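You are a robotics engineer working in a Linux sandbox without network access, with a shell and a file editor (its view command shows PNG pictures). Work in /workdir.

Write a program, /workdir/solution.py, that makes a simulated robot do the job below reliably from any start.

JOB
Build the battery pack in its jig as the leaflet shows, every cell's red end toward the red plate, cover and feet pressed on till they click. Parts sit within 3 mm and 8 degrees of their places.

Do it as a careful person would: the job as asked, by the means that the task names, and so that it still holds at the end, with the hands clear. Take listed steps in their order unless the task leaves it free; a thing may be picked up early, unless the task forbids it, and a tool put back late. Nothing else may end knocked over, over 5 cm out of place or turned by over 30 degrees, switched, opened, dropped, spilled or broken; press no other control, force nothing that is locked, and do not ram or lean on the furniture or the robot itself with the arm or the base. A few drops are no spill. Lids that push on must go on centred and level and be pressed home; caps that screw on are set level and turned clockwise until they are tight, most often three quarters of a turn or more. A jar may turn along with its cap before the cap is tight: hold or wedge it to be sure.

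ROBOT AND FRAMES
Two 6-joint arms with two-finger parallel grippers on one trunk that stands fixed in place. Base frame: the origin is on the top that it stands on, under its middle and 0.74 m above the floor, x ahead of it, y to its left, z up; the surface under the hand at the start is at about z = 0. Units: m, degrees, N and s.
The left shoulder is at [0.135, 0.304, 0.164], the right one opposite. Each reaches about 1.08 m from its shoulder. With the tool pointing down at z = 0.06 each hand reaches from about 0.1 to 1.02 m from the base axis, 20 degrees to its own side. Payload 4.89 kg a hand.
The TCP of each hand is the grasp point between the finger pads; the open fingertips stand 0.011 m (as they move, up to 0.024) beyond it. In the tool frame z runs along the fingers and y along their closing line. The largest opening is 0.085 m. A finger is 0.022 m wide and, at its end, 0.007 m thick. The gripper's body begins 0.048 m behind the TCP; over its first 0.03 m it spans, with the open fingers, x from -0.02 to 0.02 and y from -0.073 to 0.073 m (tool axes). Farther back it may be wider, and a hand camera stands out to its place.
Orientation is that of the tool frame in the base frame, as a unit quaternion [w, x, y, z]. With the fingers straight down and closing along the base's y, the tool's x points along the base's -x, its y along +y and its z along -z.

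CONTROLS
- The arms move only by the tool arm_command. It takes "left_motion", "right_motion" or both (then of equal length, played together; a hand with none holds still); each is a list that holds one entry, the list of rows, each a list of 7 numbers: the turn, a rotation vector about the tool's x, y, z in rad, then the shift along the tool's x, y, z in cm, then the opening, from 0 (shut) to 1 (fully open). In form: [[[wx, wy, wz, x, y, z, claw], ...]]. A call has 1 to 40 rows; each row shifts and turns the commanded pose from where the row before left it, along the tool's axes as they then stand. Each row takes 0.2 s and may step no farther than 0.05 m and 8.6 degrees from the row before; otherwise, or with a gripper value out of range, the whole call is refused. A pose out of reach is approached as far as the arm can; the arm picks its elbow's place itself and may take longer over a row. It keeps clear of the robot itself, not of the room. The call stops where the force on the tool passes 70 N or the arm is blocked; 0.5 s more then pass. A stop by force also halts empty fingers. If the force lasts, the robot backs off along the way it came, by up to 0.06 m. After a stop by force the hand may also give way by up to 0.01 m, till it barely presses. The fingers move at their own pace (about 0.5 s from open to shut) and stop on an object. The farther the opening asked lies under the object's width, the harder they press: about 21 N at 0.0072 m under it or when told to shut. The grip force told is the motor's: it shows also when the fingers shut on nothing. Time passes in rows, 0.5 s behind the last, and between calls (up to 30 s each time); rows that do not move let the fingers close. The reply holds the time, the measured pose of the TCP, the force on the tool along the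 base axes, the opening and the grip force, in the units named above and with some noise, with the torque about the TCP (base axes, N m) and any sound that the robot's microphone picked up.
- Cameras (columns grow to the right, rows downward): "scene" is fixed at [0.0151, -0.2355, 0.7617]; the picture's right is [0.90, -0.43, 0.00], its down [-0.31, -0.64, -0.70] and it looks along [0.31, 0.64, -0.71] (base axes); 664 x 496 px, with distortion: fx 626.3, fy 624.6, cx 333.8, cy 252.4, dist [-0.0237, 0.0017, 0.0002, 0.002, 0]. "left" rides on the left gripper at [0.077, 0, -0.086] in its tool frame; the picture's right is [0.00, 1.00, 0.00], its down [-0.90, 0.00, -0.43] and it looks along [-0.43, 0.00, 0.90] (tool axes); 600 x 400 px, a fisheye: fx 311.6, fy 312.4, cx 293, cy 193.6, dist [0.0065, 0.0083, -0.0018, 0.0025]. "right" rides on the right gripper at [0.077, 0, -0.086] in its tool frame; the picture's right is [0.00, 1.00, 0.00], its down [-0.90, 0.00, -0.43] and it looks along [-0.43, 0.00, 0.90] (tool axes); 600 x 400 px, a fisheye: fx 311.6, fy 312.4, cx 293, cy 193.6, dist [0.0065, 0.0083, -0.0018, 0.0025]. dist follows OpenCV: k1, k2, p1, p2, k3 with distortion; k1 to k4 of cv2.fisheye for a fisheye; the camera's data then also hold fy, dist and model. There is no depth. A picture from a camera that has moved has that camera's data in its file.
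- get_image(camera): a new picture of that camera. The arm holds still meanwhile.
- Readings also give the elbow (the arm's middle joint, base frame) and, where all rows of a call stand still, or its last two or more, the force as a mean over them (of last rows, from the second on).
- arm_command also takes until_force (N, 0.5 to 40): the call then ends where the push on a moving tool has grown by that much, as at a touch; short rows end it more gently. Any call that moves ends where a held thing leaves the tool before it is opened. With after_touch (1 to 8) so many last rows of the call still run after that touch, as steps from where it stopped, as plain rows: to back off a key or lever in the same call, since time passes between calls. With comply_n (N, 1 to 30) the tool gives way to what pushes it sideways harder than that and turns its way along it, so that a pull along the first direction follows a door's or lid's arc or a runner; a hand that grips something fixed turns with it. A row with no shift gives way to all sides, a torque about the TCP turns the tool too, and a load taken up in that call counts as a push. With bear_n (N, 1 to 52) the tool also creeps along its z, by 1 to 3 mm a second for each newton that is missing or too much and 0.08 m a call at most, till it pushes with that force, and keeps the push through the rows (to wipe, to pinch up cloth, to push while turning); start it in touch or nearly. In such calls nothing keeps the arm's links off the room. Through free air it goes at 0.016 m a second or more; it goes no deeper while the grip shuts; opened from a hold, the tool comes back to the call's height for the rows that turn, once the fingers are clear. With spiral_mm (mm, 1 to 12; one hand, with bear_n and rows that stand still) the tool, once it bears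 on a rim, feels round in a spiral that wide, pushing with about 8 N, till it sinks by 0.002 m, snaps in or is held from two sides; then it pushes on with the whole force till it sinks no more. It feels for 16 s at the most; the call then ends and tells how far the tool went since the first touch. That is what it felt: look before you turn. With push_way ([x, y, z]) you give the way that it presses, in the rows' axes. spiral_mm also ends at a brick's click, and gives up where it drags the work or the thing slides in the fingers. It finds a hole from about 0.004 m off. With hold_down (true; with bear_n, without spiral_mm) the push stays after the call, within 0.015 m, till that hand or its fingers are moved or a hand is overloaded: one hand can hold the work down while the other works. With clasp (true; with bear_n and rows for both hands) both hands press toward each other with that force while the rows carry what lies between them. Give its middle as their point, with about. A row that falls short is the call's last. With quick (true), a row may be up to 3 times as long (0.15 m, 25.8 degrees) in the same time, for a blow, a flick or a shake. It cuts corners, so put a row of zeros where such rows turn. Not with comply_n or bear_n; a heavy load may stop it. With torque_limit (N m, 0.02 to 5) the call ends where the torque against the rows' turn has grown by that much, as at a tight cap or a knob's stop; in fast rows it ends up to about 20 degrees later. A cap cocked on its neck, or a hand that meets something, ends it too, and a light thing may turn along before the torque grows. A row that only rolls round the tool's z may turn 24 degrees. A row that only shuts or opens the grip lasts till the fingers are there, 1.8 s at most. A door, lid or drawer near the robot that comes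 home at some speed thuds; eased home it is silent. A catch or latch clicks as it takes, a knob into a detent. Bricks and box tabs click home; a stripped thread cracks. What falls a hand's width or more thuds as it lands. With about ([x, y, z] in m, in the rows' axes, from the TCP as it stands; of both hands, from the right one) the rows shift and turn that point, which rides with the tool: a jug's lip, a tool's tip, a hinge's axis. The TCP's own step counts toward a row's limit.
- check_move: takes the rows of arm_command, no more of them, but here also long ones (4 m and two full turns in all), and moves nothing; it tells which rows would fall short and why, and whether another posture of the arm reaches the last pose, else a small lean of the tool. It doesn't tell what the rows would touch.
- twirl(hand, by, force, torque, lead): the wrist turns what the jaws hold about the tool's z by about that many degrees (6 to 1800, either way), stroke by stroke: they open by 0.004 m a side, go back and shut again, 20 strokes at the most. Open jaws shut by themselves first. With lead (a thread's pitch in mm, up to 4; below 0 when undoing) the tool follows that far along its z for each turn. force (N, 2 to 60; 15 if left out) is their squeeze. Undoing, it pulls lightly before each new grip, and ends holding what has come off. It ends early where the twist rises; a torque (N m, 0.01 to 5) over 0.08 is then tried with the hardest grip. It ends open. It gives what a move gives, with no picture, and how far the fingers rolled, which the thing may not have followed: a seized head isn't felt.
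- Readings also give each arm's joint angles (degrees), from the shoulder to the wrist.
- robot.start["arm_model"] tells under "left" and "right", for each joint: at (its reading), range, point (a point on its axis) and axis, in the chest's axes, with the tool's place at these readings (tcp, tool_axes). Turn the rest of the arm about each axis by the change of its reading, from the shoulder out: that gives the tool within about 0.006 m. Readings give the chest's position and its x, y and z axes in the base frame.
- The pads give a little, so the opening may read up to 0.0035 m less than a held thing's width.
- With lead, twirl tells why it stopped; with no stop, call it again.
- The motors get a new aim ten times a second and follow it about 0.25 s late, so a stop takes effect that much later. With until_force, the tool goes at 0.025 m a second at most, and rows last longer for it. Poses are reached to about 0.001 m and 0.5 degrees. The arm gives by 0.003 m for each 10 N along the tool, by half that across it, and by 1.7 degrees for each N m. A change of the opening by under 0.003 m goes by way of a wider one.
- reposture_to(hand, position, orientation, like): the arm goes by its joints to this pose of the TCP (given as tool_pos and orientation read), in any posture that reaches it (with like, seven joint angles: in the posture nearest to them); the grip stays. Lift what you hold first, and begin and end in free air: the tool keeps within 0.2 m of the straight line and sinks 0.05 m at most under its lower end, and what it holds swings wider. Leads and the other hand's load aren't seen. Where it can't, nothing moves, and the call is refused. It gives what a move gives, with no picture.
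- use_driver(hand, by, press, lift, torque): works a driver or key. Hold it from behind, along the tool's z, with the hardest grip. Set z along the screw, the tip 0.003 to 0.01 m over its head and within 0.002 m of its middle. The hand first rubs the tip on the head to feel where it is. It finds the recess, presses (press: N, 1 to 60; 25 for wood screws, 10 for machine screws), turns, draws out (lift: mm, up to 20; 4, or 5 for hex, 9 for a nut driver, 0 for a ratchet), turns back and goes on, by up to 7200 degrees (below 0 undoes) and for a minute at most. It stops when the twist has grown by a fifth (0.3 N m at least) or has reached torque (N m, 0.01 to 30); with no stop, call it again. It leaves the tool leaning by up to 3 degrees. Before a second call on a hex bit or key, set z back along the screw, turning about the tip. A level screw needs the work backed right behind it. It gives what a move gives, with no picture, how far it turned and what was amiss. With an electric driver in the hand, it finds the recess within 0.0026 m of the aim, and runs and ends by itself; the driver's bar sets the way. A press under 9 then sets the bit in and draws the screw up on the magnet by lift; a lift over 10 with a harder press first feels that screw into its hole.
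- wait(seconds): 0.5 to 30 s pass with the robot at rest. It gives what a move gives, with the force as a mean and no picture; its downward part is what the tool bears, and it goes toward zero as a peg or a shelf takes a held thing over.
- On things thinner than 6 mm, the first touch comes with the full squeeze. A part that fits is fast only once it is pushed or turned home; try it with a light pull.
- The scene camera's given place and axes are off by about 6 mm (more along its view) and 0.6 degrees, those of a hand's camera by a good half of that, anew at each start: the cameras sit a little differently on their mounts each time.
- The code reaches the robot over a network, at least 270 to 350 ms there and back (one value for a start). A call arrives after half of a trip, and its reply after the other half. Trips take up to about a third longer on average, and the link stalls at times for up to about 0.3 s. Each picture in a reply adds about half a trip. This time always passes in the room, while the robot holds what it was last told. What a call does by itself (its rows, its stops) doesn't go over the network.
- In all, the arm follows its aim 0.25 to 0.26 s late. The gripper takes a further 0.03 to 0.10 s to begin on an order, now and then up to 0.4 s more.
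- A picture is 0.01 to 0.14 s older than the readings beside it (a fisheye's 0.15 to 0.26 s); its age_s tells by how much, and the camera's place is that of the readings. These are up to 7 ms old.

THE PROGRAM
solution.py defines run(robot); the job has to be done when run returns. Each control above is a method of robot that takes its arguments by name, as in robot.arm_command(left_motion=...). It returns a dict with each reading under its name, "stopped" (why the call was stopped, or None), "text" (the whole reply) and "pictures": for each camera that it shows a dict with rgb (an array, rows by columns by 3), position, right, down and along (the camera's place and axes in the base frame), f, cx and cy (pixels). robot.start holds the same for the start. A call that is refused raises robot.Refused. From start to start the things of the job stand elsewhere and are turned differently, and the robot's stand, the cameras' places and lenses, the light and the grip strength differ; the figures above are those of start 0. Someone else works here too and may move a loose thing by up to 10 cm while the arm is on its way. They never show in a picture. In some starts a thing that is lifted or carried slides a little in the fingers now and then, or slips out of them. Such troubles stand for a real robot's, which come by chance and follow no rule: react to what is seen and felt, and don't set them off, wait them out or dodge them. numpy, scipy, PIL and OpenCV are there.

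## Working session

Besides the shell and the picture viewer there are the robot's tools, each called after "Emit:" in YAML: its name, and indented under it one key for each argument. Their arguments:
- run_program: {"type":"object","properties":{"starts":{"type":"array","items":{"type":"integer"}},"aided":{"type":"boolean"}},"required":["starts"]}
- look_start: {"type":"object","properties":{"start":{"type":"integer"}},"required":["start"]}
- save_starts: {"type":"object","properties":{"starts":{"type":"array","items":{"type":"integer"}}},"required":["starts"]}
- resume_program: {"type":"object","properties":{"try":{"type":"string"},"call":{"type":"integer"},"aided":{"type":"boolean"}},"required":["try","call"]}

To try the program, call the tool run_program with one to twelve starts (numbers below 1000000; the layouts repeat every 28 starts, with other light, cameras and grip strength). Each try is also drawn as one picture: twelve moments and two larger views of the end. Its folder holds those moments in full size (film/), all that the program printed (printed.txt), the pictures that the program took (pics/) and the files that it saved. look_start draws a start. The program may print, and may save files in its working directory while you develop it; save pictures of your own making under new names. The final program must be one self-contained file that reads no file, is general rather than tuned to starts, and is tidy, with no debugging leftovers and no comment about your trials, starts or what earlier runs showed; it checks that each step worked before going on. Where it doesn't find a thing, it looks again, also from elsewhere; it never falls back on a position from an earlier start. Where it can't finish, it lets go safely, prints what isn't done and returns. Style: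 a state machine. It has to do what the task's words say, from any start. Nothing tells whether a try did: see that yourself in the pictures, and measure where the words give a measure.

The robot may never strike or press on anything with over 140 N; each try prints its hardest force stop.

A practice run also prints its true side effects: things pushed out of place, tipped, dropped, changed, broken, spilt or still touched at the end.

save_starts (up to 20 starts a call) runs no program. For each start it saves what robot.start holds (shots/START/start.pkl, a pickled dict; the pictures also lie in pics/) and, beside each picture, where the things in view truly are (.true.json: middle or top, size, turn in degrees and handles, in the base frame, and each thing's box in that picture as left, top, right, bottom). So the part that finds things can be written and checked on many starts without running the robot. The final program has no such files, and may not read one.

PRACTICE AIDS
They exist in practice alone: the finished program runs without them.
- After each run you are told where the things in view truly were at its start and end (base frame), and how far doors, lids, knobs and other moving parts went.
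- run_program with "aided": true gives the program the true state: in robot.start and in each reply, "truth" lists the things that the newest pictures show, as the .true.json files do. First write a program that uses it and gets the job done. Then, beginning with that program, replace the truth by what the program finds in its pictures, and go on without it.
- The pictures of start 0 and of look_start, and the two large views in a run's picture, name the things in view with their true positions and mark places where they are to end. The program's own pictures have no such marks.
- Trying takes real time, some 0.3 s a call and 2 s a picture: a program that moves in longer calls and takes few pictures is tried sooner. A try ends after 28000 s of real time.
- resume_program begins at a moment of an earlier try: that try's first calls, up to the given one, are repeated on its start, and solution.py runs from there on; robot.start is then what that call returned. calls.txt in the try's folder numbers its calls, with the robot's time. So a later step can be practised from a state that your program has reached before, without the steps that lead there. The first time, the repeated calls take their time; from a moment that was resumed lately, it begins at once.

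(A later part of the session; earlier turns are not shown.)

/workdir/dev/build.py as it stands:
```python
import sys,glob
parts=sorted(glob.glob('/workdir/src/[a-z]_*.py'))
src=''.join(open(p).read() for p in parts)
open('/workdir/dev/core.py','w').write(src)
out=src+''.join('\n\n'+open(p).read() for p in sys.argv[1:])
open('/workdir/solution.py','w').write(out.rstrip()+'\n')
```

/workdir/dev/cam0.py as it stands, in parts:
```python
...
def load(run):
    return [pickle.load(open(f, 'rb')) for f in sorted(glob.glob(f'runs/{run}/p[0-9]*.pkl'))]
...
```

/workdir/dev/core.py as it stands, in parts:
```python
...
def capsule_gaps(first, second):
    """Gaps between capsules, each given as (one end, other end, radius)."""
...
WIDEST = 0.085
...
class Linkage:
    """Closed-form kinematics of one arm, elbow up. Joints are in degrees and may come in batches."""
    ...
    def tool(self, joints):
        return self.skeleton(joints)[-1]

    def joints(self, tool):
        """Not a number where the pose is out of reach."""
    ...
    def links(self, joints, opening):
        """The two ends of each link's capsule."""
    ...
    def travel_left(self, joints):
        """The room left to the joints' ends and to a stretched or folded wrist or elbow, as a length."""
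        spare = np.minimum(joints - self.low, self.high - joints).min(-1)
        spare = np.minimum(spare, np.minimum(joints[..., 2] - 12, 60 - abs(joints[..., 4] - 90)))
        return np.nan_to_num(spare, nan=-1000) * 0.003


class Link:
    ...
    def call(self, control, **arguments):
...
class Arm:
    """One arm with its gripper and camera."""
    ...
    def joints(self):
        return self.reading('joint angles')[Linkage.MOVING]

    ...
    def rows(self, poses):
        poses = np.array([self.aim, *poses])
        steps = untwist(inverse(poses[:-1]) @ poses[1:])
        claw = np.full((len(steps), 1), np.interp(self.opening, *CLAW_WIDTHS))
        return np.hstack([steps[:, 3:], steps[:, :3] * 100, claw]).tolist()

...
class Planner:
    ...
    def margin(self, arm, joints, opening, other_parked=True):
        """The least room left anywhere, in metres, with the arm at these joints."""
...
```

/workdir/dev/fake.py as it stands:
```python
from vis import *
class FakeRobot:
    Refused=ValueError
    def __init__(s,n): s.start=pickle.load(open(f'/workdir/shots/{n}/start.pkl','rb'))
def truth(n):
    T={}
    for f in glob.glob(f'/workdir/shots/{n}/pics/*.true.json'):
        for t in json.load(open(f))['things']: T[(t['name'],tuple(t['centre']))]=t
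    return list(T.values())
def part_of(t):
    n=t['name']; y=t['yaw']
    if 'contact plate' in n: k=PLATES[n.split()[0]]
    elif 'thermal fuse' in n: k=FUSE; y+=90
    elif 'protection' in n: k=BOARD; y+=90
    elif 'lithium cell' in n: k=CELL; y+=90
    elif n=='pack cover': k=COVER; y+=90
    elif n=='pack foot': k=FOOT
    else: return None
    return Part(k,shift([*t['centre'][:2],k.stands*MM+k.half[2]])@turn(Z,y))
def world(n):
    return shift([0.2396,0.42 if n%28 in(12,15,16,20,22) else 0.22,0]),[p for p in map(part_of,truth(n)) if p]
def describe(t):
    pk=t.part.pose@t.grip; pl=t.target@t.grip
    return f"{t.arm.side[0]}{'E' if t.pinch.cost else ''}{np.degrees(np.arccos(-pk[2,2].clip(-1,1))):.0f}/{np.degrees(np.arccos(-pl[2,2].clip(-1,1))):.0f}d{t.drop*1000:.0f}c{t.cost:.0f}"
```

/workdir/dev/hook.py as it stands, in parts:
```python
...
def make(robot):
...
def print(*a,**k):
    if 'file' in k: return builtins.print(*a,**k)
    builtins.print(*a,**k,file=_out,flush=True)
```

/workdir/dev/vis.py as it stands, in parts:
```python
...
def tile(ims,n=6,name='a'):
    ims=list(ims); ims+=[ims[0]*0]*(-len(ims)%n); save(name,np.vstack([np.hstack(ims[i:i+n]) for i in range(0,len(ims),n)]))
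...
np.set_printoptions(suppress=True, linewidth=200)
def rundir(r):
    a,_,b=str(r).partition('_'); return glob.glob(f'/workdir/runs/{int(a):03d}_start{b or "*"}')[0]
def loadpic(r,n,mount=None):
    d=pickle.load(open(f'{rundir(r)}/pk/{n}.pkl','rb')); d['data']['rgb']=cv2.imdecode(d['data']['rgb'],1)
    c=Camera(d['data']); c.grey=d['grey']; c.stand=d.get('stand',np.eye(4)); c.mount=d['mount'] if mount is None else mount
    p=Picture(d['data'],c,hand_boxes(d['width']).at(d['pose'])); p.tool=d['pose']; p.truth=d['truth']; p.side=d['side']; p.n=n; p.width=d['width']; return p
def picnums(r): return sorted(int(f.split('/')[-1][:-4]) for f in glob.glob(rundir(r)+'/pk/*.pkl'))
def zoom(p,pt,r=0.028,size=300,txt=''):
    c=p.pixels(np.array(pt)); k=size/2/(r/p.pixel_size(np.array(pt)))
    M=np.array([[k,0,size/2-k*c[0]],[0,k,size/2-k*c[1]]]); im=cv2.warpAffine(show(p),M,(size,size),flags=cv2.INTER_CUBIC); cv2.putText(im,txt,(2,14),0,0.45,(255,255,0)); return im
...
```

Emit:
run_program:
  starts: [0,1,2,8,9,10,11,13,15,17]
  aided: true

```text
start 0: the program ran to its end; ended at 769 s after 407 calls; force stops 0; side effects: none; picture: runs/016_start0/film.png
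truly, at the start (base frame, m): black contact plate middle [0.273, 0.422, 0.013], turned -6.0 degrees; blue contact plate middle [0.194, 0.43, 0.013], turned -6.0 degrees; yellow contact plate middle [0.313, 0.418, 0.013], turned -6.0 degrees; red contact plate middle [0.233, 0.426, 0.013], turned -6.0 degrees; green protection board middle [0.391, 0.225, 0.016], turned -85.0 degrees; white thermal fuse middle [0.353, 0.414, 0.013], turned -96.0 degrees; teal lithium cell middle [0.324, 0.317, 0.013], turned 5.0 degrees; teal lithium cell middle [0.327, 0.278, 0.013], turned 5.0 degrees; teal lithium cell middle [0.331, 0.239, 0.013], turned -175.0 degrees; teal lithium cell middle [0.334, 0.2, 0.013], turned 5.0 degrees; teal lithium cell middle [0.338, 0.161, 0.013], turned -175.0 degrees; teal lithium cell middle [0.341, 0.123, 0.013], turned 5.0 degrees; pack cover middle [0.472, 0.194, 0.009], turned -86.0 degrees; pack foot middle [0.497, 0.338, 0.006], turned -93.0 degrees; pack foot middle [0.395, 0.528, 0.006], turned -101.0 degrees; battery leaflet middle [0.622, 0.255, 0.133], turned -90.0 degrees
truly, at the end (base frame, m): black contact plate middle [0.237, 0.329, 0.018], turned -90.0 degrees; blue contact plate middle [0.237, 0.256, 0.018], turned -90.0 degrees; yellow contact plate middle [0.236, 0.184, 0.018], turned -90.0 degrees; red contact plate middle [0.236, 0.111, 0.018], turned -90.0 degrees; green protection board middle [0.261, 0.255, 0.02], turned -90.0 degrees; white thermal fuse middle [0.262, 0.152, 0.018], turned -90.0 degrees; teal lithium cell middle [0.247, 0.147, 0.018], turned -90.0 degrees; teal lithium cell middle [0.226, 0.293, 0.018], turned -90.0 degrees; teal lithium cell middle [0.248, 0.221, 0.018], turned -90.0 degrees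; teal lithium cell middle [0.226, 0.22, 0.018], turned -90.0 degrees; teal lithium cell middle [0.247, 0.293, 0.018], turned -90.0 degrees; teal lithium cell middle [0.226, 0.148, 0.018], turned -90.0 degrees; pack cover middle [0.24, 0.22, 0.025], turned -90.0 degrees; pack foot middle [0.232, 0.318, 0.036], turned -104.0 degrees; pack foot middle [0.232, 0.122, 0.036], turned -53.0 degrees; green main board middle [0.445, -0.3, 0.018], turned -90.0 degrees

start 1: the program crashed; ended at 88 s after 32 calls; force stops 0; side effects: none; picture: runs/016_start1/film.png
truly, at the start (base frame, m): black contact plate middle [0.337, 0.416, 0.013], turned -17.0 degrees; blue contact plate middle [0.261, 0.439, 0.013], turned -17.0 degrees; yellow contact plate middle [0.375, 0.404, 0.013], turned -17.0 degrees; red contact plate middle [0.299, 0.427, 0.013], turned -17.0 degrees; green protection board middle [0.403, 0.167, 0.016], turned -84.0 degrees; white thermal fuse middle [0.413, 0.392, 0.013], turned -107.0 degrees; teal lithium cell middle [0.334, 0.257, 0.013], turned 6.0 degrees; teal lithium cell middle [0.338, 0.219, 0.013], turned 6.0 degrees; teal lithium cell middle [0.342, 0.18, 0.013], turned -174.0 degrees; teal lithium cell middle [0.346, 0.141, 0.013], turned 6.0 degrees; teal lithium cell middle [0.351, 0.102, 0.013], turned -174.0 degrees; teal lithium cell middle [0.355, 0.063, 0.013], turned 6.0 degrees; pack cover middle [0.472, 0.22, 0.009], turned -90.0 degrees; pack foot middle [0.385, 0.314, 0.006], turned -93.0 degrees; pack foot middle [0.482, 0.477, 0.006], turned -78.0 degrees; contact rack middle [0.337, 0.416, 0.005], turned -107.0 degrees
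truly, at the end (base frame, m): black contact plate middle [0.337, 0.416, 0.013], turned -17.0 degrees; blue contact plate middle [0.261, 0.439, 0.013], turned -17.0 degrees; yellow contact plate middle [0.375, 0.404, 0.013], turned -17.0 degrees; red contact plate middle [0.299, 0.427, 0.013], turned -17.0 degrees; green protection board middle [0.403, 0.167, 0.016], turned -84.0 degrees; white thermal fuse middle [0.413, 0.392, 0.013], turned -107.0 degrees; teal lithium cell middle [0.334, 0.257, 0.013], turned 6.0 degrees; teal lithium cell middle [0.338, 0.219, 0.013], turned 6.0 degrees; teal lithium cell middle [0.342, 0.18, 0.013], turned -174.0 degrees; teal lithium cell middle [0.346, 0.141, 0.013], turned 6.0 degrees; teal lithium cell middle [0.351, 0.102, 0.013], turned -174.0 degrees; teal lithium cell middle [0.355, 0.063, 0.013], turned 6.0 degrees; pack cover middle [0.472, 0.22, 0.009], turned -90.0 degrees; pack foot middle [0.385, 0.314, 0.006], turned -93.0 degrees; pack foot middle [0.482, 0.477, 0.006], turned -78.0 degrees; lower pack shell middle [0.24, 0.22, 0.014], turned -90.0 degrees
TROUBLE SEARCH black plate 32 Trouble('the right arm was stopped: the arm fell short') [0.042 0.069 0.177]
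Traceback (most recent call last):
  File "solution.py", line 1348, in run
    try: state=job.step(state)
               ~~~~~~~~^^^^^^^
  File "solution.py", line 1322, in _st
    return _step(self,state)
  File "solution.py", line 1071, in step
    return getattr(self, state.name.lower())()
           ~~~~~~~~~~~~~~~~~~~~~~~~~~~~~~~~~^^
  File "solution.py", line 1138, in search
    self.pictures += self.look(target, 0.26, unlike=self.pictures[-1:])
                     ~~~~~~~~~^^^^^^^^^^^^^^^^^^^^^^^^^^^^^^^^^^^^^^^^^
  File "solution.py", line 1096, in look
    self.travel(arm, poses[alike.argmin()])
    ~~~~~~~~~~~^^^^^^^^^^^^^^^^^^^^^^^^^^^^
  File "solution.py", line 1087, in travel
    arm.follow(self.planner.route(arm, arm.linkage.joints(pose)))
    ~~~~~~~~~~^^^^^^^^^^^^^^^^^^^^^^^^^^^^^^^^^^^^^^^^^^^^^^^^^^^
  File "solution.py", line 330, in follow
    raise Trouble(f'the {self.side} arm was stopped: {stopped}')
<run_path>.Trouble: the right arm was stopped: the arm fell short

During handling of the above exception, another exception occurred:

Traceback (most recent call last):
  File "solution.py", line 1356, in run
    arm.aim=arm.pose; arm.set_opening((t.pinch.width+6)*MM); arm.load=None
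                                       ^^^^^^^
AttributeError: 'NoneType' object has no attribute 'pinch'

start 2: the program ran to its end; ended at 764 s after 398 calls; force stops 0; side effects: none; picture: runs/016_start2/film.png
truly, at the start (base frame, m): black contact plate middle [0.32, 0.421, 0.013], turned -11.0 degrees; blue contact plate middle [0.241, 0.436, 0.013], turned -11.0 degrees; yellow contact plate middle [0.359, 0.414, 0.013], turned -11.0 degrees; red contact plate middle [0.281, 0.428, 0.013], turned -11.0 degrees; green protection board middle [0.4, 0.165, 0.016], turned -94.0 degrees; white thermal fuse middle [0.398, 0.406, 0.013], turned -101.0 degrees; teal lithium cell middle [0.347, 0.266, 0.013], turned -4.0 degrees; teal lithium cell middle [0.345, 0.227, 0.013], turned -4.0 degrees; teal lithium cell middle [0.342, 0.188, 0.013], turned 176.0 degrees; teal lithium cell middle [0.34, 0.149, 0.013], turned -4.0 degrees; teal lithium cell middle [0.337, 0.11, 0.013], turned 176.0 degrees; teal lithium cell middle [0.335, 0.071, 0.013], turned -4.0 degrees; pack cover middle [0.472, 0.22, 0.009], turned -90.0 degrees; pack foot middle [0.416, 0.343, 0.006], turned -93.0 degrees; pack foot middle [0.467, 0.38, 0.006], turned -65.0 degrees; slim netbook battery middle [0.467, -0.055, 0.006], turned -90.0 degrees
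truly, at the end (base frame, m): black contact plate middle [0.236, 0.33, 0.018], turned -90.0 degrees; blue contact plate middle [0.236, 0.257, 0.018], turned -90.0 degrees; yellow contact plate middle [0.237, 0.184, 0.018], turned -90.0 degrees; red contact plate middle [0.236, 0.111, 0.018], turned -90.0 degrees; green protection board middle [0.261, 0.255, 0.02], turned -90.0 degrees; white thermal fuse middle [0.261, 0.152, 0.018], turned -90.0 degrees; teal lithium cell middle [0.247, 0.148, 0.018], turned -90.0 degrees; teal lithium cell middle [0.225, 0.293, 0.018], turned -90.0 degrees; teal lithium cell middle [0.247, 0.22, 0.018], turned -90.0 degrees; teal lithium cell middle [0.225, 0.22, 0.018], turned -90.0 degrees; teal lithium cell middle [0.247, 0.293, 0.018], turned -90.0 degrees; teal lithium cell middle [0.225, 0.147, 0.018], turned -90.0 degrees; pack cover middle [0.24, 0.22, 0.025], turned -90.0 degrees; pack foot middle [0.232, 0.318, 0.036], turned -80.0 degrees; pack foot middle [0.232, 0.122, 0.036], turned -24.0 degrees; green main board middle [0.445, -0.3, 0.018], turned -90.0 degrees

start 8: the program ran to its end; ended at 808 s after 427 calls; force stops 0; side effects: none; picture: runs/016_start8/film.png
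truly, at the start (base frame, m): black contact plate middle [0.245, 0.43, 0.013], turned 26.0 degrees; blue contact plate middle [0.173, 0.395, 0.013], turned 26.0 degrees; yellow contact plate middle [0.281, 0.447, 0.013], turned 26.0 degrees; red contact plate middle [0.209, 0.412, 0.013], turned 26.0 degrees; green protection board middle [0.385, 0.195, 0.016], turned -92.0 degrees; white thermal fuse middle [0.317, 0.465, 0.013], turned -64.0 degrees; teal lithium cell middle [0.329, 0.294, 0.013], turned -2.0 degrees; teal lithium cell middle [0.328, 0.255, 0.013], turned -2.0 degrees; teal lithium cell middle [0.327, 0.216, 0.013], turned 178.0 degrees; teal lithium cell middle [0.325, 0.177, 0.013], turned -2.0 degrees; teal lithium cell middle [0.324, 0.138, 0.013], turned 178.0 degrees; teal lithium cell middle [0.323, 0.099, 0.013], turned -2.0 degrees; pack cover middle [0.462, 0.256, 0.009], turned -84.0 degrees; pack foot middle [0.395, 0.349, 0.006], turned -107.0 degrees; pack foot middle [0.395, 0.506, 0.006], turned -124.0 degrees; battery leaflet middle [0.62, 0.244, 0.133], turned -89.0 degrees
truly, at the end (base frame, m): black contact plate middle [0.236, 0.33, 0.018], turned 90.0 degrees; yellow contact plate middle [0.236, 0.184, 0.018], turned 90.0 degrees; green protection board middle [0.261, 0.256, 0.02], turned -90.0 degrees; teal lithium cell middle [0.247, 0.148, 0.018], turned -90.0 degrees; teal lithium cell middle [0.226, 0.294, 0.018], turned -90.0 degrees; teal lithium cell middle [0.247, 0.22, 0.018], turned -90.0 degrees; teal lithium cell middle [0.226, 0.221, 0.018], turned -90.0 degrees; teal lithium cell middle [0.247, 0.294, 0.018], turned -90.0 degrees; teal lithium cell middle [0.225, 0.147, 0.018], turned -90.0 degrees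; pack cover middle [0.24, 0.22, 0.025], turned -90.0 degrees; pack foot middle [0.232, 0.318, 0.036], turned -117.0 degrees; pack foot middle [0.232, 0.122, 0.036], turned -46.0 degrees; green main board middle [0.445, -0.3, 0.018], turned -90.0 degrees; netbook leaflet middle [0.614, -0.28, 0.133], turned -90.0 degrees; board rest middle [0.445, -0.3, 0.006], turned -90.0 degrees; blue netbook chassis middle [0.288, -0.3, 0.014], turned -90.0 degrees

start 9: the program ran to its end; ended at 775 s after 400 calls; force stops 0; side effects: none; picture: runs/016_start9/film.png
truly, at the start (base frame, m): black contact plate middle [0.339, 0.472, 0.013], turned 12.0 degrees; blue contact plate middle [0.261, 0.455, 0.013], turned 12.0 degrees; yellow contact plate middle [0.378, 0.48, 0.013], turned 12.0 degrees; red contact plate middle [0.3, 0.464, 0.013], turned 12.0 degrees; green protection board middle [0.407, 0.233, 0.016], turned -94.0 degrees; white thermal fuse middle [0.417, 0.489, 0.013], turned -78.0 degrees; teal lithium cell middle [0.355, 0.335, 0.013], turned -4.0 degrees; teal lithium cell middle [0.352, 0.296, 0.013], turned -4.0 degrees; teal lithium cell middle [0.349, 0.257, 0.013], turned 176.0 degrees; teal lithium cell middle [0.346, 0.218, 0.013], turned -4.0 degrees; teal lithium cell middle [0.344, 0.179, 0.013], turned 176.0 degrees; teal lithium cell middle [0.341, 0.141, 0.013], turned -4.0 degrees; pack cover middle [0.472, 0.22, 0.009], turned -90.0 degrees; pack foot middle [0.409, 0.388, 0.006], turned -117.0 degrees; pack foot middle [0.482, 0.474, 0.006], turned -105.0 degrees; contact rack middle [0.339, 0.472, 0.005], turned -78.0 degrees
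truly, at the end (base frame, m): black contact plate middle [0.362, 0.481, 0.007], turned 16.0 degrees; yellow contact plate middle [0.237, 0.184, 0.018], turned 90.0 degrees; red contact plate middle [0.237, 0.111, 0.018], turned 90.0 degrees; green protection board middle [0.262, 0.255, 0.02], turned -90.0 degrees; white thermal fuse middle [0.262, 0.153, 0.018], turned -90.0 degrees; teal lithium cell middle [0.248, 0.147, 0.018], turned -90.0 degrees; teal lithium cell middle [0.226, 0.294, 0.018], turned -90.0 degrees; teal lithium cell middle [0.248, 0.221, 0.018], turned -90.0 degrees; teal lithium cell middle [0.226, 0.22, 0.018], turned -90.0 degrees; teal lithium cell middle [0.247, 0.293, 0.018], turned -90.0 degrees; teal lithium cell middle [0.226, 0.147, 0.018], turned -90.0 degrees; pack cover middle [0.24, 0.22, 0.025], turned -90.0 degrees; pack foot middle [0.232, 0.318, 0.036], turned -91.0 degrees; pack foot middle [0.232, 0.122, 0.036], turned -169.0 degrees; green main board middle [0.445, -0.3, 0.018], turned -90.0 degrees; netbook leaflet middle [0.614, -0.28, 0.133], turned -90.0 degrees
TROUBLE GRASP black plate 50 Trouble('the part is not between the fingers') [0.34  0.469 0.078]
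  was [0.338 0.471 0.013] [([0.361, 0.481, 0.007], 17.0, 90)]
  skipped

start 10: the program ran to its end; ended at 784 s after 409 calls; force stops 0; side effects: none; picture: runs/016_start10/film.png
truly, at the start (base frame, m): black contact plate middle [0.342, 0.459, 0.013], turned 24.0 degrees; blue contact plate middle [0.269, 0.426, 0.013], turned 24.0 degrees; yellow contact plate middle [0.378, 0.475, 0.013], turned 24.0 degrees; red contact plate middle [0.305, 0.442, 0.013], turned 24.0 degrees; green protection board middle [0.401, 0.235, 0.016], turned -91.0 degrees; white thermal fuse middle [0.415, 0.492, 0.013], turned -66.0 degrees; teal lithium cell middle [0.344, 0.333, 0.013], turned -1.0 degrees; teal lithium cell middle [0.343, 0.294, 0.013], turned -1.0 degrees; teal lithium cell middle [0.342, 0.255, 0.013], turned 179.0 degrees; teal lithium cell middle [0.342, 0.216, 0.013], turned -1.0 degrees; teal lithium cell middle [0.341, 0.177, 0.013], turned 179.0 degrees; teal lithium cell middle [0.34, 0.138, 0.013], turned -1.0 degrees; pack cover middle [0.47, 0.247, 0.009], turned -90.0 degrees; pack foot middle [0.498, 0.417, 0.006], turned -108.0 degrees; pack foot middle [0.513, 0.469, 0.006], turned -90.0 degrees; contact rack middle [0.342, 0.459, 0.005], turned -66.0 degrees
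truly, at the end (base frame, m): blue contact plate middle [0.237, 0.257, 0.018], turned 90.0 degrees; red contact plate middle [0.237, 0.112, 0.018], turned 90.0 degrees; green protection board middle [0.261, 0.255, 0.02], turned -90.0 degrees; teal lithium cell middle [0.248, 0.148, 0.018], turned -90.0 degrees; teal lithium cell middle [0.227, 0.294, 0.018], turned -90.0 degrees; teal lithium cell middle [0.248, 0.221, 0.018], turned -90.0 degrees; teal lithium cell middle [0.226, 0.22, 0.018], turned -90.0 degrees; teal lithium cell middle [0.247, 0.293, 0.018], turned -90.0 degrees; teal lithium cell middle [0.227, 0.148, 0.018], turned -90.0 degrees; pack cover middle [0.24, 0.22, 0.025], turned -90.0 degrees; pack foot middle [0.232, 0.318, 0.036], turned -118.0 degrees; pack foot middle [0.232, 0.122, 0.036], turned -65.0 degrees; green main board middle [0.445, -0.3, 0.018], turned -90.0 degrees; netbook leaflet middle [0.614, -0.28, 0.133], turned -90.0 degrees; board rest middle [0.445, -0.3, 0.006], turned -90.0 degrees; blue netbook chassis middle [0.288, -0.3, 0.014], turned -90.0 degrees
TROUBLE APPROACH foot 2 375 Trouble('the part is not where it was seen') [0.488 0.458 0.066]
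  was [0.513 0.469 0.006] [([0.232, 0.318, 0.036], -118.0, 0), ([0.488, 0.522, 0.006], -107.0, 0)]

start 11: the program ran to its end; ended at 715 s after 361 calls; force stops 0; side effects: none; picture: runs/016_start11/film.png
truly, at the start (base frame, m): black contact plate middle [0.305, 0.407, 0.013], turned 9.0 degrees; blue contact plate middle [0.225, 0.395, 0.013], turned 9.0 degrees; yellow contact plate middle [0.344, 0.413, 0.013], turned 9.0 degrees; red contact plate middle [0.265, 0.401, 0.013], turned 9.0 degrees; green protection board middle [0.394, 0.225, 0.016], turned -85.0 degrees; white thermal fuse middle [0.384, 0.419, 0.013], turned -81.0 degrees; teal lithium cell middle [0.326, 0.316, 0.013], turned 5.0 degrees; teal lithium cell middle [0.33, 0.278, 0.013], turned 5.0 degrees; teal lithium cell middle [0.333, 0.239, 0.013], turned -175.0 degrees; teal lithium cell middle [0.337, 0.2, 0.013], turned 5.0 degrees; teal lithium cell middle [0.34, 0.161, 0.013], turned -175.0 degrees; teal lithium cell middle [0.344, 0.122, 0.013], turned 5.0 degrees; pack cover middle [0.465, 0.221, 0.009], turned -88.0 degrees; pack foot middle [0.464, 0.409, 0.006], turned -60.0 degrees; pack foot middle [0.376, 0.501, 0.006], turned -65.0 degrees; contact rack middle [0.305, 0.407, 0.005], turned -81.0 degrees
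truly, at the end (base frame, m): black contact plate middle [0.237, 0.329, 0.018], turned 90.0 degrees; yellow contact plate middle [0.237, 0.183, 0.018], turned 90.0 degrees; red contact plate middle [0.237, 0.111, 0.018], turned -90.0 degrees; green protection board middle [0.262, 0.255, 0.02], turned -90.0 degrees; white thermal fuse middle [0.262, 0.152, 0.018], turned -90.0 degrees; teal lithium cell middle [0.248, 0.148, 0.018], turned -90.0 degrees; teal lithium cell middle [0.226, 0.293, 0.018], turned -90.0 degrees; teal lithium cell middle [0.247, 0.22, 0.018], turned -90.0 degrees; teal lithium cell middle [0.226, 0.221, 0.018], turned -90.0 degrees; teal lithium cell middle [0.248, 0.293, 0.018], turned -90.0 degrees; teal lithium cell middle [0.226, 0.147, 0.018], turned -90.0 degrees; pack cover middle [0.24, 0.22, 0.025], turned -90.0 degrees; pack foot middle [0.232, 0.318, 0.036], turned -9.0 degrees; pack foot middle [0.232, 0.122, 0.036], turned 5.0 degrees; green main board middle [0.445, -0.3, 0.018], turned -90.0 degrees; netbook leaflet middle [0.614, -0.28, 0.133], turned -90.0 degrees

start 13: the program ran to its end; ended at 775 s after 423 calls; force stops 0; side effects: none; picture: runs/016_start13/film.png
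truly, at the start (base frame, m): black contact plate middle [0.347, 0.433, 0.013], turned -11.0 degrees; blue contact plate middle [0.268, 0.449, 0.013], turned -11.0 degrees; yellow contact plate middle [0.386, 0.426, 0.013], turned -11.0 degrees; red contact plate middle [0.307, 0.441, 0.013], turned -11.0 degrees; green protection board middle [0.407, 0.208, 0.016], turned -90.0 degrees; white thermal fuse middle [0.425, 0.418, 0.013], turned -101.0 degrees; teal lithium cell middle [0.349, 0.305, 0.013], turned 0.0 degrees; teal lithium cell middle [0.348, 0.266, 0.013], turned 0.0 degrees; teal lithium cell middle [0.348, 0.227, 0.013], turned 180.0 degrees; teal lithium cell middle [0.348, 0.188, 0.013], turned 0.0 degrees; teal lithium cell middle [0.348, 0.149, 0.013], turned 180.0 degrees; teal lithium cell middle [0.347, 0.11, 0.013], turned 0.0 degrees; pack cover middle [0.467, 0.238, 0.009], turned -89.0 degrees; pack foot middle [0.356, 0.52, 0.006], turned -85.0 degrees; pack foot middle [0.455, 0.514, 0.006], turned -67.0 degrees; blower fan middle [0.378, -0.012, 0.005], turned -94.0 degrees
truly, at the end (base frame, m): black contact plate middle [0.237, 0.329, 0.018], turned -90.0 degrees; blue contact plate middle [0.237, 0.256, 0.018], turned -90.0 degrees; yellow contact plate middle [0.237, 0.184, 0.018], turned -91.0 degrees; green protection board middle [0.262, 0.255, 0.02], turned -90.0 degrees; teal lithium cell middle [0.247, 0.147, 0.018], turned -90.0 degrees; teal lithium cell middle [0.226, 0.293, 0.018], turned -90.0 degrees; teal lithium cell middle [0.247, 0.22, 0.018], turned -90.0 degrees; teal lithium cell middle [0.226, 0.22, 0.018], turned -90.0 degrees; teal lithium cell middle [0.247, 0.293, 0.018], turned -90.0 degrees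; teal lithium cell middle [0.226, 0.147, 0.018], turned -90.0 degrees; pack cover middle [0.24, 0.22, 0.025], turned -90.0 degrees; pack foot middle [0.232, 0.318, 0.036], turned -34.0 degrees; pack foot middle [0.232, 0.122, 0.036], turned 0.0 degrees; green main board middle [0.445, -0.3, 0.018], turned -90.0 degrees; netbook leaflet middle [0.614, -0.28, 0.133], turned -90.0 degrees; board rest middle [0.445, -0.3, 0.006], turned -90.0 degrees
TROUBLE CARRY back cell 2 192 Trouble('the right arm was stopped: stopped in row 2 (right hand): the held thing left the [0.344 0.228 0.073]
  was [0.349 0.227 0.013] [([0.349, 0.306, 0.013], 0.0, 0), ([0.348, 0.267, 0.013], 0.0, 0), ([0.35, 0.227, 0.013], 180.0, 14), ([0.348, 0.189, 0.013], 0.0, 0), ([0.247, 0.293, 0.018], -90.0, 7), ([0.347, 0.111, 0.013], 0.0, 0), ([0.363, 0.208, 0.005], -90.0, 0)]

start 15: the program crashed; ended at 192 s after 52 calls; force stops 0; side effects: none; picture: runs/016_start15/film.png
truly, at the start (base frame, m): black contact plate middle [0.242, 0.684, 0.013], turned 7.0 degrees; blue contact plate middle [0.162, 0.674, 0.013], turned 7.0 degrees; yellow contact plate middle [0.281, 0.689, 0.013], turned 7.0 degrees; red contact plate middle [0.202, 0.679, 0.013], turned 7.0 degrees; green protection board middle [0.394, 0.443, 0.016], turned -96.0 degrees; white thermal fuse middle [0.321, 0.695, 0.013], turned -83.0 degrees; teal lithium cell middle [0.345, 0.546, 0.013], turned -6.0 degrees; teal lithium cell middle [0.341, 0.508, 0.013], turned -6.0 degrees; teal lithium cell middle [0.337, 0.469, 0.013], turned 174.0 degrees; teal lithium cell middle [0.333, 0.43, 0.013], turned -6.0 degrees; teal lithium cell middle [0.329, 0.391, 0.013], turned 174.0 degrees; teal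 lithium cell middle [0.324, 0.352, 0.013], turned -6.0 degrees; pack cover middle [0.465, 0.405, 0.009], turned -92.0 degrees; pack foot middle [0.409, 0.701, 0.006], turned -111.0 degrees; pack foot middle [0.465, 0.695, 0.006], turned -122.0 degrees; contact rack middle [0.242, 0.684, 0.005], turned -83.0 degrees
truly, at the end (base frame, m): black contact plate middle [0.242, 0.684, 0.013], turned 7.0 degrees; blue contact plate middle [0.162, 0.674, 0.013], turned 7.0 degrees; yellow contact plate middle [0.281, 0.689, 0.013], turned 7.0 degrees; red contact plate middle [0.202, 0.679, 0.013], turned 7.0 degrees; green protection board middle [0.394, 0.443, 0.016], turned -96.0 degrees; white thermal fuse middle [0.321, 0.695, 0.013], turned -83.0 degrees; teal lithium cell middle [0.345, 0.546, 0.013], turned -6.0 degrees; teal lithium cell middle [0.341, 0.508, 0.013], turned -6.0 degrees; teal lithium cell middle [0.337, 0.469, 0.013], turned 174.0 degrees; teal lithium cell middle [0.333, 0.43, 0.013], turned -6.0 degrees; teal lithium cell middle [0.329, 0.391, 0.013], turned 174.0 degrees; teal lithium cell middle [0.324, 0.352, 0.013], turned -6.0 degrees; pack cover middle [0.465, 0.405, 0.009], turned -92.0 degrees; pack foot middle [0.409, 0.701, 0.006], turned -111.0 degrees; pack foot middle [0.465, 0.695, 0.006], turned -122.0 degrees; lower pack shell middle [0.24, 0.42, 0.014], turned -90.0 degrees
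TROUBLE SEARCH black plate 52 Trouble('the left arm was stopped: the arm fell short') [0.255 0.526 0.196]
Traceback (most recent call last):
  File "solution.py", line 1348, in run
    try: state=job.step(state)
               ~~~~~~~~^^^^^^^
  File "solution.py", line 1322, in _st
    return _step(self,state)
  File "solution.py", line 1071, in step
    return getattr(self, state.name.lower())()
           ~~~~~~~~~~~~~~~~~~~~~~~~~~~~~~~~~^^
  File "solution.py", line 1138, in search
    self.pictures += self.look(target, 0.26, unlike=self.pictures[-1:])
                     ~~~~~~~~~^^^^^^^^^^^^^^^^^^^^^^^^^^^^^^^^^^^^^^^^^
  File "solution.py", line 1096, in look
    self.travel(arm, poses[alike.argmin()])
    ~~~~~~~~~~~^^^^^^^^^^^^^^^^^^^^^^^^^^^^
  File "solution.py", line 1087, in travel
    arm.follow(self.planner.route(arm, arm.linkage.joints(pose)))
    ~~~~~~~~~~^^^^^^^^^^^^^^^^^^^^^^^^^^^^^^^^^^^^^^^^^^^^^^^^^^^
  File "solution.py", line 330, in follow
    raise Trouble(f'the {self.side} arm was stopped: {stopped}')
<run_path>.Trouble: the left arm was stopped: the arm fell short

During handling of the above exception, another exception occurred:

Traceback (most recent call last):
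  File "solution.py", line 1356, in run
    arm.aim=arm.pose; arm.set_opening((t.pinch.width+6)*MM); arm.load=None
                                       ^^^^^^^
AttributeError: 'NoneType' object has no attribute 'pinch'

start 17: the program ran to its end; ended at 825 s after 404 calls; force stops 0; side effects: none; picture: runs/016_start17/film.png
truly, at the start (base frame, m): black contact plate middle [0.329, 0.456, 0.013], turned 30.0 degrees; blue contact plate middle [0.26, 0.416, 0.013], turned 30.0 degrees; yellow contact plate middle [0.364, 0.476, 0.013], turned 30.0 degrees; red contact plate middle [0.295, 0.436, 0.013], turned 30.0 degrees; green protection board middle [0.417, 0.19, 0.016], turned -90.0 degrees; white thermal fuse middle [0.399, 0.496, 0.013], turned -60.0 degrees; teal lithium cell middle [0.358, 0.287, 0.013], turned 0.0 degrees; teal lithium cell middle [0.358, 0.248, 0.013], turned 0.0 degrees; teal lithium cell middle [0.358, 0.209, 0.013], turned -180.0 degrees; teal lithium cell middle [0.359, 0.17, 0.013], turned 0.0 degrees; teal lithium cell middle [0.359, 0.131, 0.013], turned -180.0 degrees; teal lithium cell middle [0.359, 0.092, 0.013], turned 0.0 degrees; pack cover middle [0.472, 0.22, 0.009], turned -90.0 degrees; pack foot middle [0.495, 0.412, 0.006], turned -78.0 degrees; pack foot middle [0.462, 0.376, 0.006], turned -113.0 degrees; blower fan middle [0.378, -0.012, 0.005], turned -94.0 degrees
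truly, at the end (base frame, m): black contact plate middle [0.237, 0.329, 0.018], turned 90.0 degrees; blue contact plate middle [0.237, 0.256, 0.018], turned 90.0 degrees; yellow contact plate middle [0.237, 0.184, 0.018], turned 90.0 degrees; red contact plate middle [0.237, 0.111, 0.018], turned 90.0 degrees; green protection board middle [0.262, 0.255, 0.02], turned -90.0 degrees; white thermal fuse middle [0.262, 0.152, 0.018], turned -90.0 degrees; teal lithium cell middle [0.247, 0.147, 0.018], turned -90.0 degrees; teal lithium cell middle [0.226, 0.293, 0.018], turned -90.0 degrees; teal lithium cell middle [0.248, 0.22, 0.018], turned -90.0 degrees; teal lithium cell middle [0.227, 0.22, 0.018], turned -90.0 degrees; teal lithium cell middle [0.247, 0.293, 0.018], turned -90.0 degrees; teal lithium cell middle [0.226, 0.148, 0.018], turned -90.0 degrees; pack cover middle [0.24, 0.22, 0.025], turned -90.0 degrees; pack foot middle [0.232, 0.122, 0.036], turned 20.0 degrees; pack foot middle [0.233, 0.318, 0.036], turned -79.0 degrees; green main board middle [0.445, -0.3, 0.018], turned -90.0 degrees
TROUBLE GRASP front cell 1 224 Trouble('the right arm was stopped: stopped in row 3 (right hand): the held thing left the [0.359 0.248 0.075]
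  was [0.359 0.248 0.013] [([0.247, 0.147, 0.018], -90.0, 7), ([0.359, 0.248, 0.013], 0.0, 16), ([0.248, 0.22, 0.018], -90.0, 7), ([0.359, 0.17, 0.013], 0.0, 0), ([0.247, 0.292, 0.018], -90.0, 2), ([0.36, 0.092, 0.013], 0.0, 0), ([0.374, 0.19, 0.005], -90.0, 0)]
TROUBLE CARRY foot 1 338 Trouble('the right arm was stopped: stopped in row 2 (right hand): the held thing left the [0.456 0.378 0.074]
  was [0.463 0.376 0.006] [([0.495, 0.412, 0.006], -78.0, 0), ([0.463, 0.377, 0.006], -107.0, 0)]
TROUBLE APPROACH foot 2 372 Trouble('the part is not where it was seen') [0.489 0.408 0.068]
  was [0.496 0.412 0.006] [([0.465, 0.449, 0.006], -47.0, 0), ([0.233, 0.318, 0.036], -79.0, 0)]
```

```bash
cd /workdir; python3 - <<'EOF'
import re
s=open('dev/vis.py').read()
s=s.replace("""def rundir(r): return glob.glob(f'/workdir/runs/{int(r):03d}_*')[0]""","""def rundir(r):
    a,_,b=str(r).partition('_'); return glob.glob(f'/workdir/runs/{int(a):03d}_start{b or "*"}')[0]""")
open('dev/vis.py','w').write(s)
EOF
cat > dev/w1.py <<'EOF'
from vis import *
r='16_9'; ns=[n for n in picnums(r) if 40<n<62]; print(ns)
ims=[]
for n in ns[:4]:
    p=loadpic(r,n); ims.append(zoom(p,(0.355,0.478,0.007),0.045,400,str(n)))
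tile(ims,4)
EOF
cd dev; python3 w1.py; grep -A14 "GRASP black" ../runs/016_start9/log.txt | cut -c1-200 | head -12; tail -3 ../runs/016_start1/log.txt | cut -c1-300;  tail -3 ../runs/016_start15/log.txt | cut -c1-300
```

```text
[41, 54, 56, 58, 60]
== 41 GRASP black plate
42 arm_command {'right_motion': 4} t 144.3 pos [0.3407, 0.4632, 0.0524] F [-0.4, -0.9, -0.2] None T [0.02, -0.02, 0.02] w 0.0182 0.1 None []
43 arm_command {'right_motion': 3, 'until_force': 6} t 145.8 pos [0.3395, 0.4658, 0.038] F [-0.1, -0.8, 1.1] None T [-0.02, 0.0, 0.02] w 0.0182 0.0 None []
44 arm_command {'right_motion': 2} t 147.0 pos [0.3385, 0.4663, 0.038] F [-0.3, -0.4, -0.5] None T [-0.04, 0.0, 0.0] w 0.0182 0.1 None []
45 arm_command {'right_motion': 2} t 148.3 pos [0.3392, 0.4673, 0.0382] F [-0.1, 0.3, -0.2] None T [0.0, 0.0, 0.0] w 0.0182 0.1 None []
46 arm_command {'right_motion': 2} t 149.6 pos [0.3392, 0.4672, 0.0381] F [0.3, 0.6, -0.2] None T [-0.03, 0.01, 0.0] w 0.0182 0.1 None []
47 arm_command {'right_motion': 2} t 150.8 pos [0.3397, 0.4682, 0.038] F [-1.1, 0.1, 0.3] None T [-0.04, 0.05, 0.01] w 0.0182 0.1 None []
48 arm_command {'right_motion': 3} t 152.5 pos [0.3397, 0.4682, 0.038] F [0.1, -0.4, -0.4] [0.04, -0.07, 0.29] T [0.0, -0.03, -0.03] w 0.0051 32.2 None []
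49 arm_command {'right_motion': 3} t 153.9 pos [0.3399, 0.4682, 0.048] F [-0.1, -0.4, 0.4] None T [0.01, 0.0, -0.01] w 0.0051 32.8 None []
50 arm_command {'right_motion': 3} t 155.3 pos [0.3402, 0.469, 0.0778] F [0.5, 0.3, -0.5] None T [0.06, -0.02, 0.03] w 0.0001 27.3 None []
51 arm_command {'right_motion': 3} t 157.0 pos [0.3403, 0.4691, 0.0778] F [-0.1, 0.0, 0.6] [0.1, -0.12, -0.11] T [0.01, -0.03, -0.04] w 0.0122 0.1 None []
52 arm_command {'right_motion': 7} t 159.2 pos [0.3399, 0.4679, 0.1133] F [-0.8, 0.2, 0.0] [-0.19, -0.1, -0.09] T [-0.01, 0.04, 0.0] w 0.0122 0.0 None []
30 arm_command {'right_motion': 16} t 83.2 pos [0.4017, 0.4444, 0.1597] F [-0.2, 0.1, -0.5] [0.32, -0.28, 0.01] T [0.01, -0.01, -0.02] w 0.0851 0.1 None []
31 get_image {'camera': 'right'} 
32 arm_command {'right_motion': 19} t 88.0 pos [0.042, 0.0693, 0.1772] F [0.3, -0.3, -0.5] None T [-0.01, -0.05, -0.01] w 0.0851 0.0 None []
50 arm_command {'left_motion': 37} t 186.7 pos [0.0894, 0.648, 0.1681] F [0.6, 0.8, 0.3] [-0.25, -0.12, 0.28] T [0.0, 0.03, 0.02] w 0.0853 0.0 None []
51 get_image {'camera': 'left'} 
52 arm_command {'left_motion': 40} t 191.8 pos [0.2545, 0.5253, 0.1957] F [-0.9, -0.1, 0.3] None T [-0.01, 0.0, 0.0] w 0.0853 0.0 None []
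```

View /workdir/view/a.png

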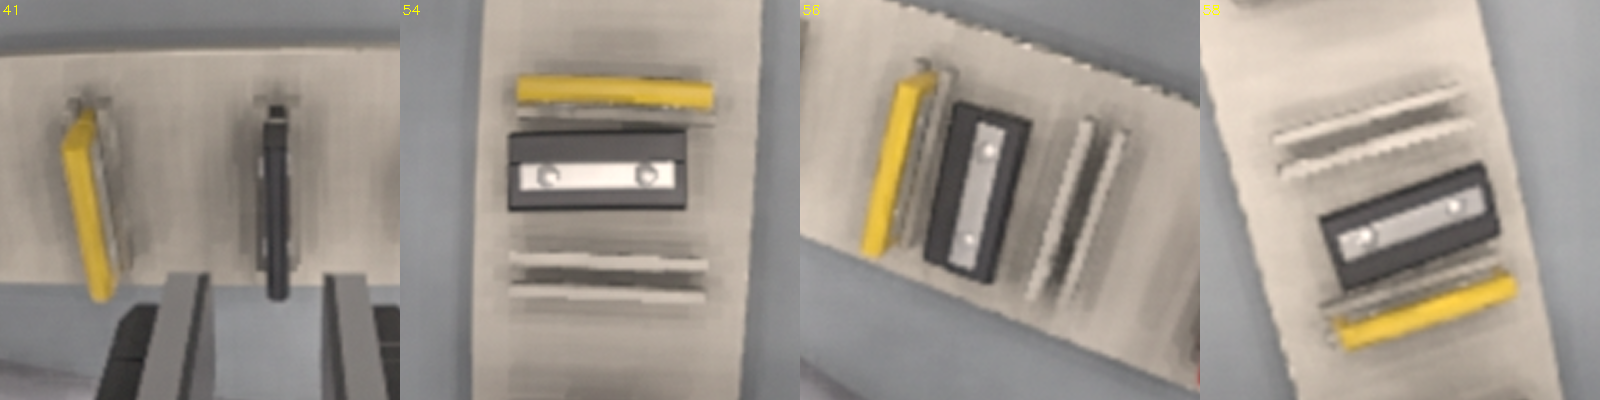

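```bash
cd /workdir; tail -3 runs/016_start1/calls.txt | cut -c1-400; cat > dev/w2.py <<'EOF'
from fake import *
for r,n,side in (('16_1',31,'right'),('16_15',51,'left')):
    p=loadpic(r,n); st=pickle.load(open(rundir(r)+'/start.pkl','rb')); lk=Linkage(st,side)
    print(side,p.tool[:3,3].round(3),lk.joints(p.tool).round(0))
p=loadpic('15_12',picnums('15_12')[-1]); st=pickle.load(open(rundir('15_12')+'/start.pkl','rb')); lk=Linkage(st,'left'); print(p.tool.round(3), lk.joints(p.tool).round(1))
j=lk.joints(p.tool)[None]; a,b=lk.links(j,0.018); i,k=Linkage.OWN_PAIRS; G=Linkage.GUARDS
g=capsule_gaps((a[:,i],b[:,i],G[i]),(a[:,k],b[:,k],G[k]))[0]; print([(i[m],k[m],round(g[m]*1000)) for m in np.argsort(g)[:6]], lk.low, lk.high, lk.travel_left(j))
EOF
cd dev; python3 w2.py; sed -n 1,40p ../runs/015_start12/log.txt | head -0; grep -B3 -A3 "^13[0-9] \|^14[0-9] " ../runs/015_start12/log.txt | cut -c1-200 | tail -12
```

```text
30 83.2 s arm_command
31 83.6 s get_image
32 88.0 s arm_command
right [0.402 0.444 0.16 ] [ 64.  58.  40. 119. 104. -59.]
left [0.09  0.649 0.168] [-123.  -59.  149.  101.   86.  162.]
[[-0.287 -0.957  0.05   0.196]
 [-0.943  0.291  0.163  0.676]
 [-0.171 -0.    -0.985  0.047]
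 [ 0.     0.     0.     1.   ]] [-92.7 -20.5 158.8 147.5  86.7 -19.4]
[(np.int64(6), np.int64(1), 4), (np.int64(6), np.int64(2), 18), (np.int64(7), np.int64(3), 18), (np.int64(7), np.int64(2), 24), (np.int64(7), np.int64(1), 65), (np.int64(10), np.int64(2), 69)] [-170.  -95.    2.  -66. -170. -175.] [170. 112. 164. 273. 170. 175.] [0.01564589]
129 arm_command {'left_motion': 2} t 338.7 pos [0.1955, 0.6759, 0.0458] F [0.3, -0.8, 0.8] None T [0.02, -0.03, 0.0] w 0.0179 0.1 None []
130 arm_command {'left_motion': 2} t 339.9 pos [0.1955, 0.6759, 0.0459] F [0.3, 0.5, -0.5] None T [-0.01, 0.01, 0.0] w 0.0179 0.0 None []
131 arm_command {'left_motion': 2} t 341.1 pos [0.1955, 0.6759, 0.0459] F [1.2, -0.8, 0.2] None T [0.01, -0.02, -0.01] w 0.0179 0.0 None []
132 arm_command {'left_motion': 2} t 342.3 pos [0.1955, 0.6759, 0.0459] F [0.1, 0.0, 1.0] None T [-0.02, 0.0, 0.05] w 0.0179 0.0 None []
133 arm_command {'left_motion': 2} t 343.5 pos [0.1955, 0.6759, 0.0459] F [0.4, 0.2, -0.4] None T [0.0, -0.02, 0.02] w 0.0179 0.1 None []
134 arm_command {'left_motion': 2} t 344.7 pos [0.1955, 0.6759, 0.0459] F [0.0, 0.7, 0.5] None T [-0.03, 0.01, 0.04] w 0.0179 0.1 None []
135 arm_command {'left_motion': 2} t 345.9 pos [0.1955, 0.6759, 0.0458] F [-0.1, -0.6, -0.1] None T [-0.01, -0.03, -0.01] w 0.0179 0.1 None []
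136 arm_command {'left_motion': 2} t 347.1 pos [0.1955, 0.6759, 0.0458] F [0.1, 0.3, -0.1] None T [0.01, -0.01, 0.0] w 0.0179 0.0 None []
137 arm_command {'left_motion': 2} t 348.3 pos [0.1955, 0.6759, 0.0458] F [-0.2, 0.2, 0.5] None T [0.04, 0.04, 0.0] w 0.0179 0.0 None []
138 arm_command {'left_motion': 2} t 349.6 pos [0.1955, 0.6759, 0.0459] F [0.1, 0.9, -1.2] None T [-0.01, -0.01, -0.01] w 0.0179 0.0 None []
139 arm_command {'left_motion': 3} t 351.3 pos [0.1952, 0.6761, 0.0472] F [0.5, -1.2, 3.4] [-0.1, -0.28, 3.36] T [-0.02, 0.0, 0.01] w 0.0 33.1 None []
140 get_image {'camera': 'left'} 
```

```bash
cd /workdir; cat > dev/x.py <<'EOF'
STOP=('PLAN',)
_follow=Arm.follow
def _f(self,poses,rest=2):
    k=-(-len(poses)//40); sub=poses[::-1][::k][::-1]
    rep=self.link.call('check_move', **{f'{self.side}_motion': [self.rows(sub)]})
    J=self.linkage.joints(np.array(poses))
    if 'every row is in reach' not in rep['text']:
        print(self.link.robot.n,self.side,len(poses),rep['text'][:700]); print(J.round(0)[::2]); print((JOB.planner.margin(self,J,WIDEST,False)*1000).round())
    try: _follow(self,poses,rest)
    except Trouble as e:
        print('SHORT',self.link.robot.n,self.joints,self.link.readings['text'][-300:]); print(J.round(0)[::2]); print((JOB.planner.margin(self,J,WIDEST,False)*1000).round()); raise
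Arm.follow=_f
def run(robot):
    global JOB
    JOB,state=make(robot)
    try: JOB.run(state)
    except Trouble as e: builtins.print(e)
EOF
python3 dev/build.py dev/hook.py dev/x.py
```

```text
(no output)
```

Emit:
run_program:
  starts: [1,15]
  aided: true

```text
start 1: the program ran to its end; ended at 131 s after 55 calls; force stops 0; side effects: none; picture: runs/017_start1/film.png
truly, at the start (base frame, m): black contact plate middle [0.337, 0.416, 0.013], turned -17.0 degrees; blue contact plate middle [0.261, 0.439, 0.013], turned -17.0 degrees; yellow contact plate middle [0.375, 0.404, 0.013], turned -17.0 degrees; red contact plate middle [0.299, 0.427, 0.013], turned -17.0 degrees; green protection board middle [0.403, 0.167, 0.016], turned -84.0 degrees; white thermal fuse middle [0.413, 0.392, 0.013], turned -107.0 degrees; teal lithium cell middle [0.334, 0.257, 0.013], turned 6.0 degrees; teal lithium cell middle [0.338, 0.219, 0.013], turned 6.0 degrees; teal lithium cell middle [0.342, 0.18, 0.013], turned -174.0 degrees; teal lithium cell middle [0.346, 0.141, 0.013], turned 6.0 degrees; teal lithium cell middle [0.351, 0.102, 0.013], turned -174.0 degrees; teal lithium cell middle [0.355, 0.063, 0.013], turned 6.0 degrees; pack cover middle [0.472, 0.22, 0.009], turned -90.0 degrees; pack foot middle [0.385, 0.314, 0.006], turned -93.0 degrees; pack foot middle [0.482, 0.477, 0.006], turned -78.0 degrees; contact rack middle [0.337, 0.416, 0.005], turned -107.0 degrees
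truly, at the end (base frame, m): black contact plate middle [0.337, 0.416, 0.013], turned -17.0 degrees; blue contact plate middle [0.261, 0.439, 0.013], turned -17.0 degrees; yellow contact plate middle [0.375, 0.404, 0.013], turned -17.0 degrees; red contact plate middle [0.299, 0.427, 0.013], turned -17.0 degrees; green protection board middle [0.403, 0.167, 0.016], turned -84.0 degrees; white thermal fuse middle [0.413, 0.392, 0.013], turned -107.0 degrees; teal lithium cell middle [0.334, 0.257, 0.013], turned 6.0 degrees; teal lithium cell middle [0.338, 0.219, 0.013], turned 6.0 degrees; teal lithium cell middle [0.342, 0.18, 0.013], turned -174.0 degrees; teal lithium cell middle [0.346, 0.141, 0.013], turned 6.0 degrees; teal lithium cell middle [0.351, 0.102, 0.013], turned -174.0 degrees; teal lithium cell middle [0.355, 0.063, 0.013], turned 6.0 degrees; pack cover middle [0.472, 0.22, 0.009], turned -90.0 degrees; pack foot middle [0.385, 0.314, 0.006], turned -93.0 degrees; pack foot middle [0.482, 0.477, 0.006], turned -78.0 degrees; battery leaflet middle [0.62, 0.246, 0.133], turned -88.0 degrees

start 15: the program ran to its end; ended at 151 s after 57 calls; force stops 0; side effects: none; picture: runs/017_start15/film.png
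truly, at the start (base frame, m): black contact plate middle [0.242, 0.684, 0.013], turned 7.0 degrees; blue contact plate middle [0.162, 0.674, 0.013], turned 7.0 degrees; yellow contact plate middle [0.281, 0.689, 0.013], turned 7.0 degrees; red contact plate middle [0.202, 0.679, 0.013], turned 7.0 degrees; green protection board middle [0.394, 0.443, 0.016], turned -96.0 degrees; white thermal fuse middle [0.321, 0.695, 0.013], turned -83.0 degrees; teal lithium cell middle [0.345, 0.546, 0.013], turned -6.0 degrees; teal lithium cell middle [0.341, 0.508, 0.013], turned -6.0 degrees; teal lithium cell middle [0.337, 0.469, 0.013], turned 174.0 degrees; teal lithium cell middle [0.333, 0.43, 0.013], turned -6.0 degrees; teal lithium cell middle [0.329, 0.391, 0.013], turned 174.0 degrees; teal lithium cell middle [0.324, 0.352, 0.013], turned -6.0 degrees; pack cover middle [0.465, 0.405, 0.009], turned -92.0 degrees; pack foot middle [0.409, 0.701, 0.006], turned -111.0 degrees; pack foot middle [0.465, 0.695, 0.006], turned -122.0 degrees; contact rack middle [0.242, 0.684, 0.005], turned -83.0 degrees
truly, at the end (base frame, m): green protection board middle [0.394, 0.443, 0.016], turned -96.0 degrees; teal lithium cell middle [0.345, 0.546, 0.013], turned -6.0 degrees; teal lithium cell middle [0.341, 0.508, 0.013], turned -6.0 degrees; teal lithium cell middle [0.337, 0.469, 0.013], turned 174.0 degrees; teal lithium cell middle [0.333, 0.43, 0.013], turned -6.0 degrees; teal lithium cell middle [0.329, 0.391, 0.013], turned 174.0 degrees; teal lithium cell middle [0.324, 0.352, 0.013], turned -6.0 degrees; pack cover middle [0.465, 0.405, 0.009], turned -92.0 degrees; pack foot middle [0.409, 0.701, 0.006], turned -111.0 degrees; cell rest middle [0.35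, 0.448, 0.005], turned -96.0 degrees; battery leaflet middle [0.623, 0.482, 0.133], turned -92.0 degrees; lower pack shell middle [0.24, 0.42, 0.014], turned -90.0 degrees; blower fan middle [0.378, 0.188, 0.005], turned -94.0 degrees; grey netbook speaker middle [0.458, -0.305, 0.005], turned -95.0 degrees; purple usb board middle [0.336, -0.406, 0.015], turned -90.0 degrees; grey netbook speaker middle [0.458, -0.385, 0.005], turned -85.0 degrees
```

```bash
cd /workdir; for s in 1 15; do grep -v "^[a-z ]* \[" runs/017_start$s/out.txt | cut -c1-700 | head -70; done
```

```text
calibrated left 5 54 0.09 [-1.2 -3.5  0.7 -1.4  2.  -3.7] [240.2 220.    0.    0.    0.   -0.6]
calibrated right 5 50 0.12 [ 2.8 -3.3 -2.  -2.5  7.6 -1.4] [240.5 220.7   0.    0.    0.    0.5]
calibrated left 5 39 0.09 [ 3.  -2.8 -6.3 -0.2  2.8 -5.4] [239.7 419.6   0.    0.    0.    1.4]
calibrated right 5 43 0.11 [ 0.1 -0.1 -6.8 -1.8 -0.5  2.6] [239.9 420.2   0.    0.    0.   -0.8]
```

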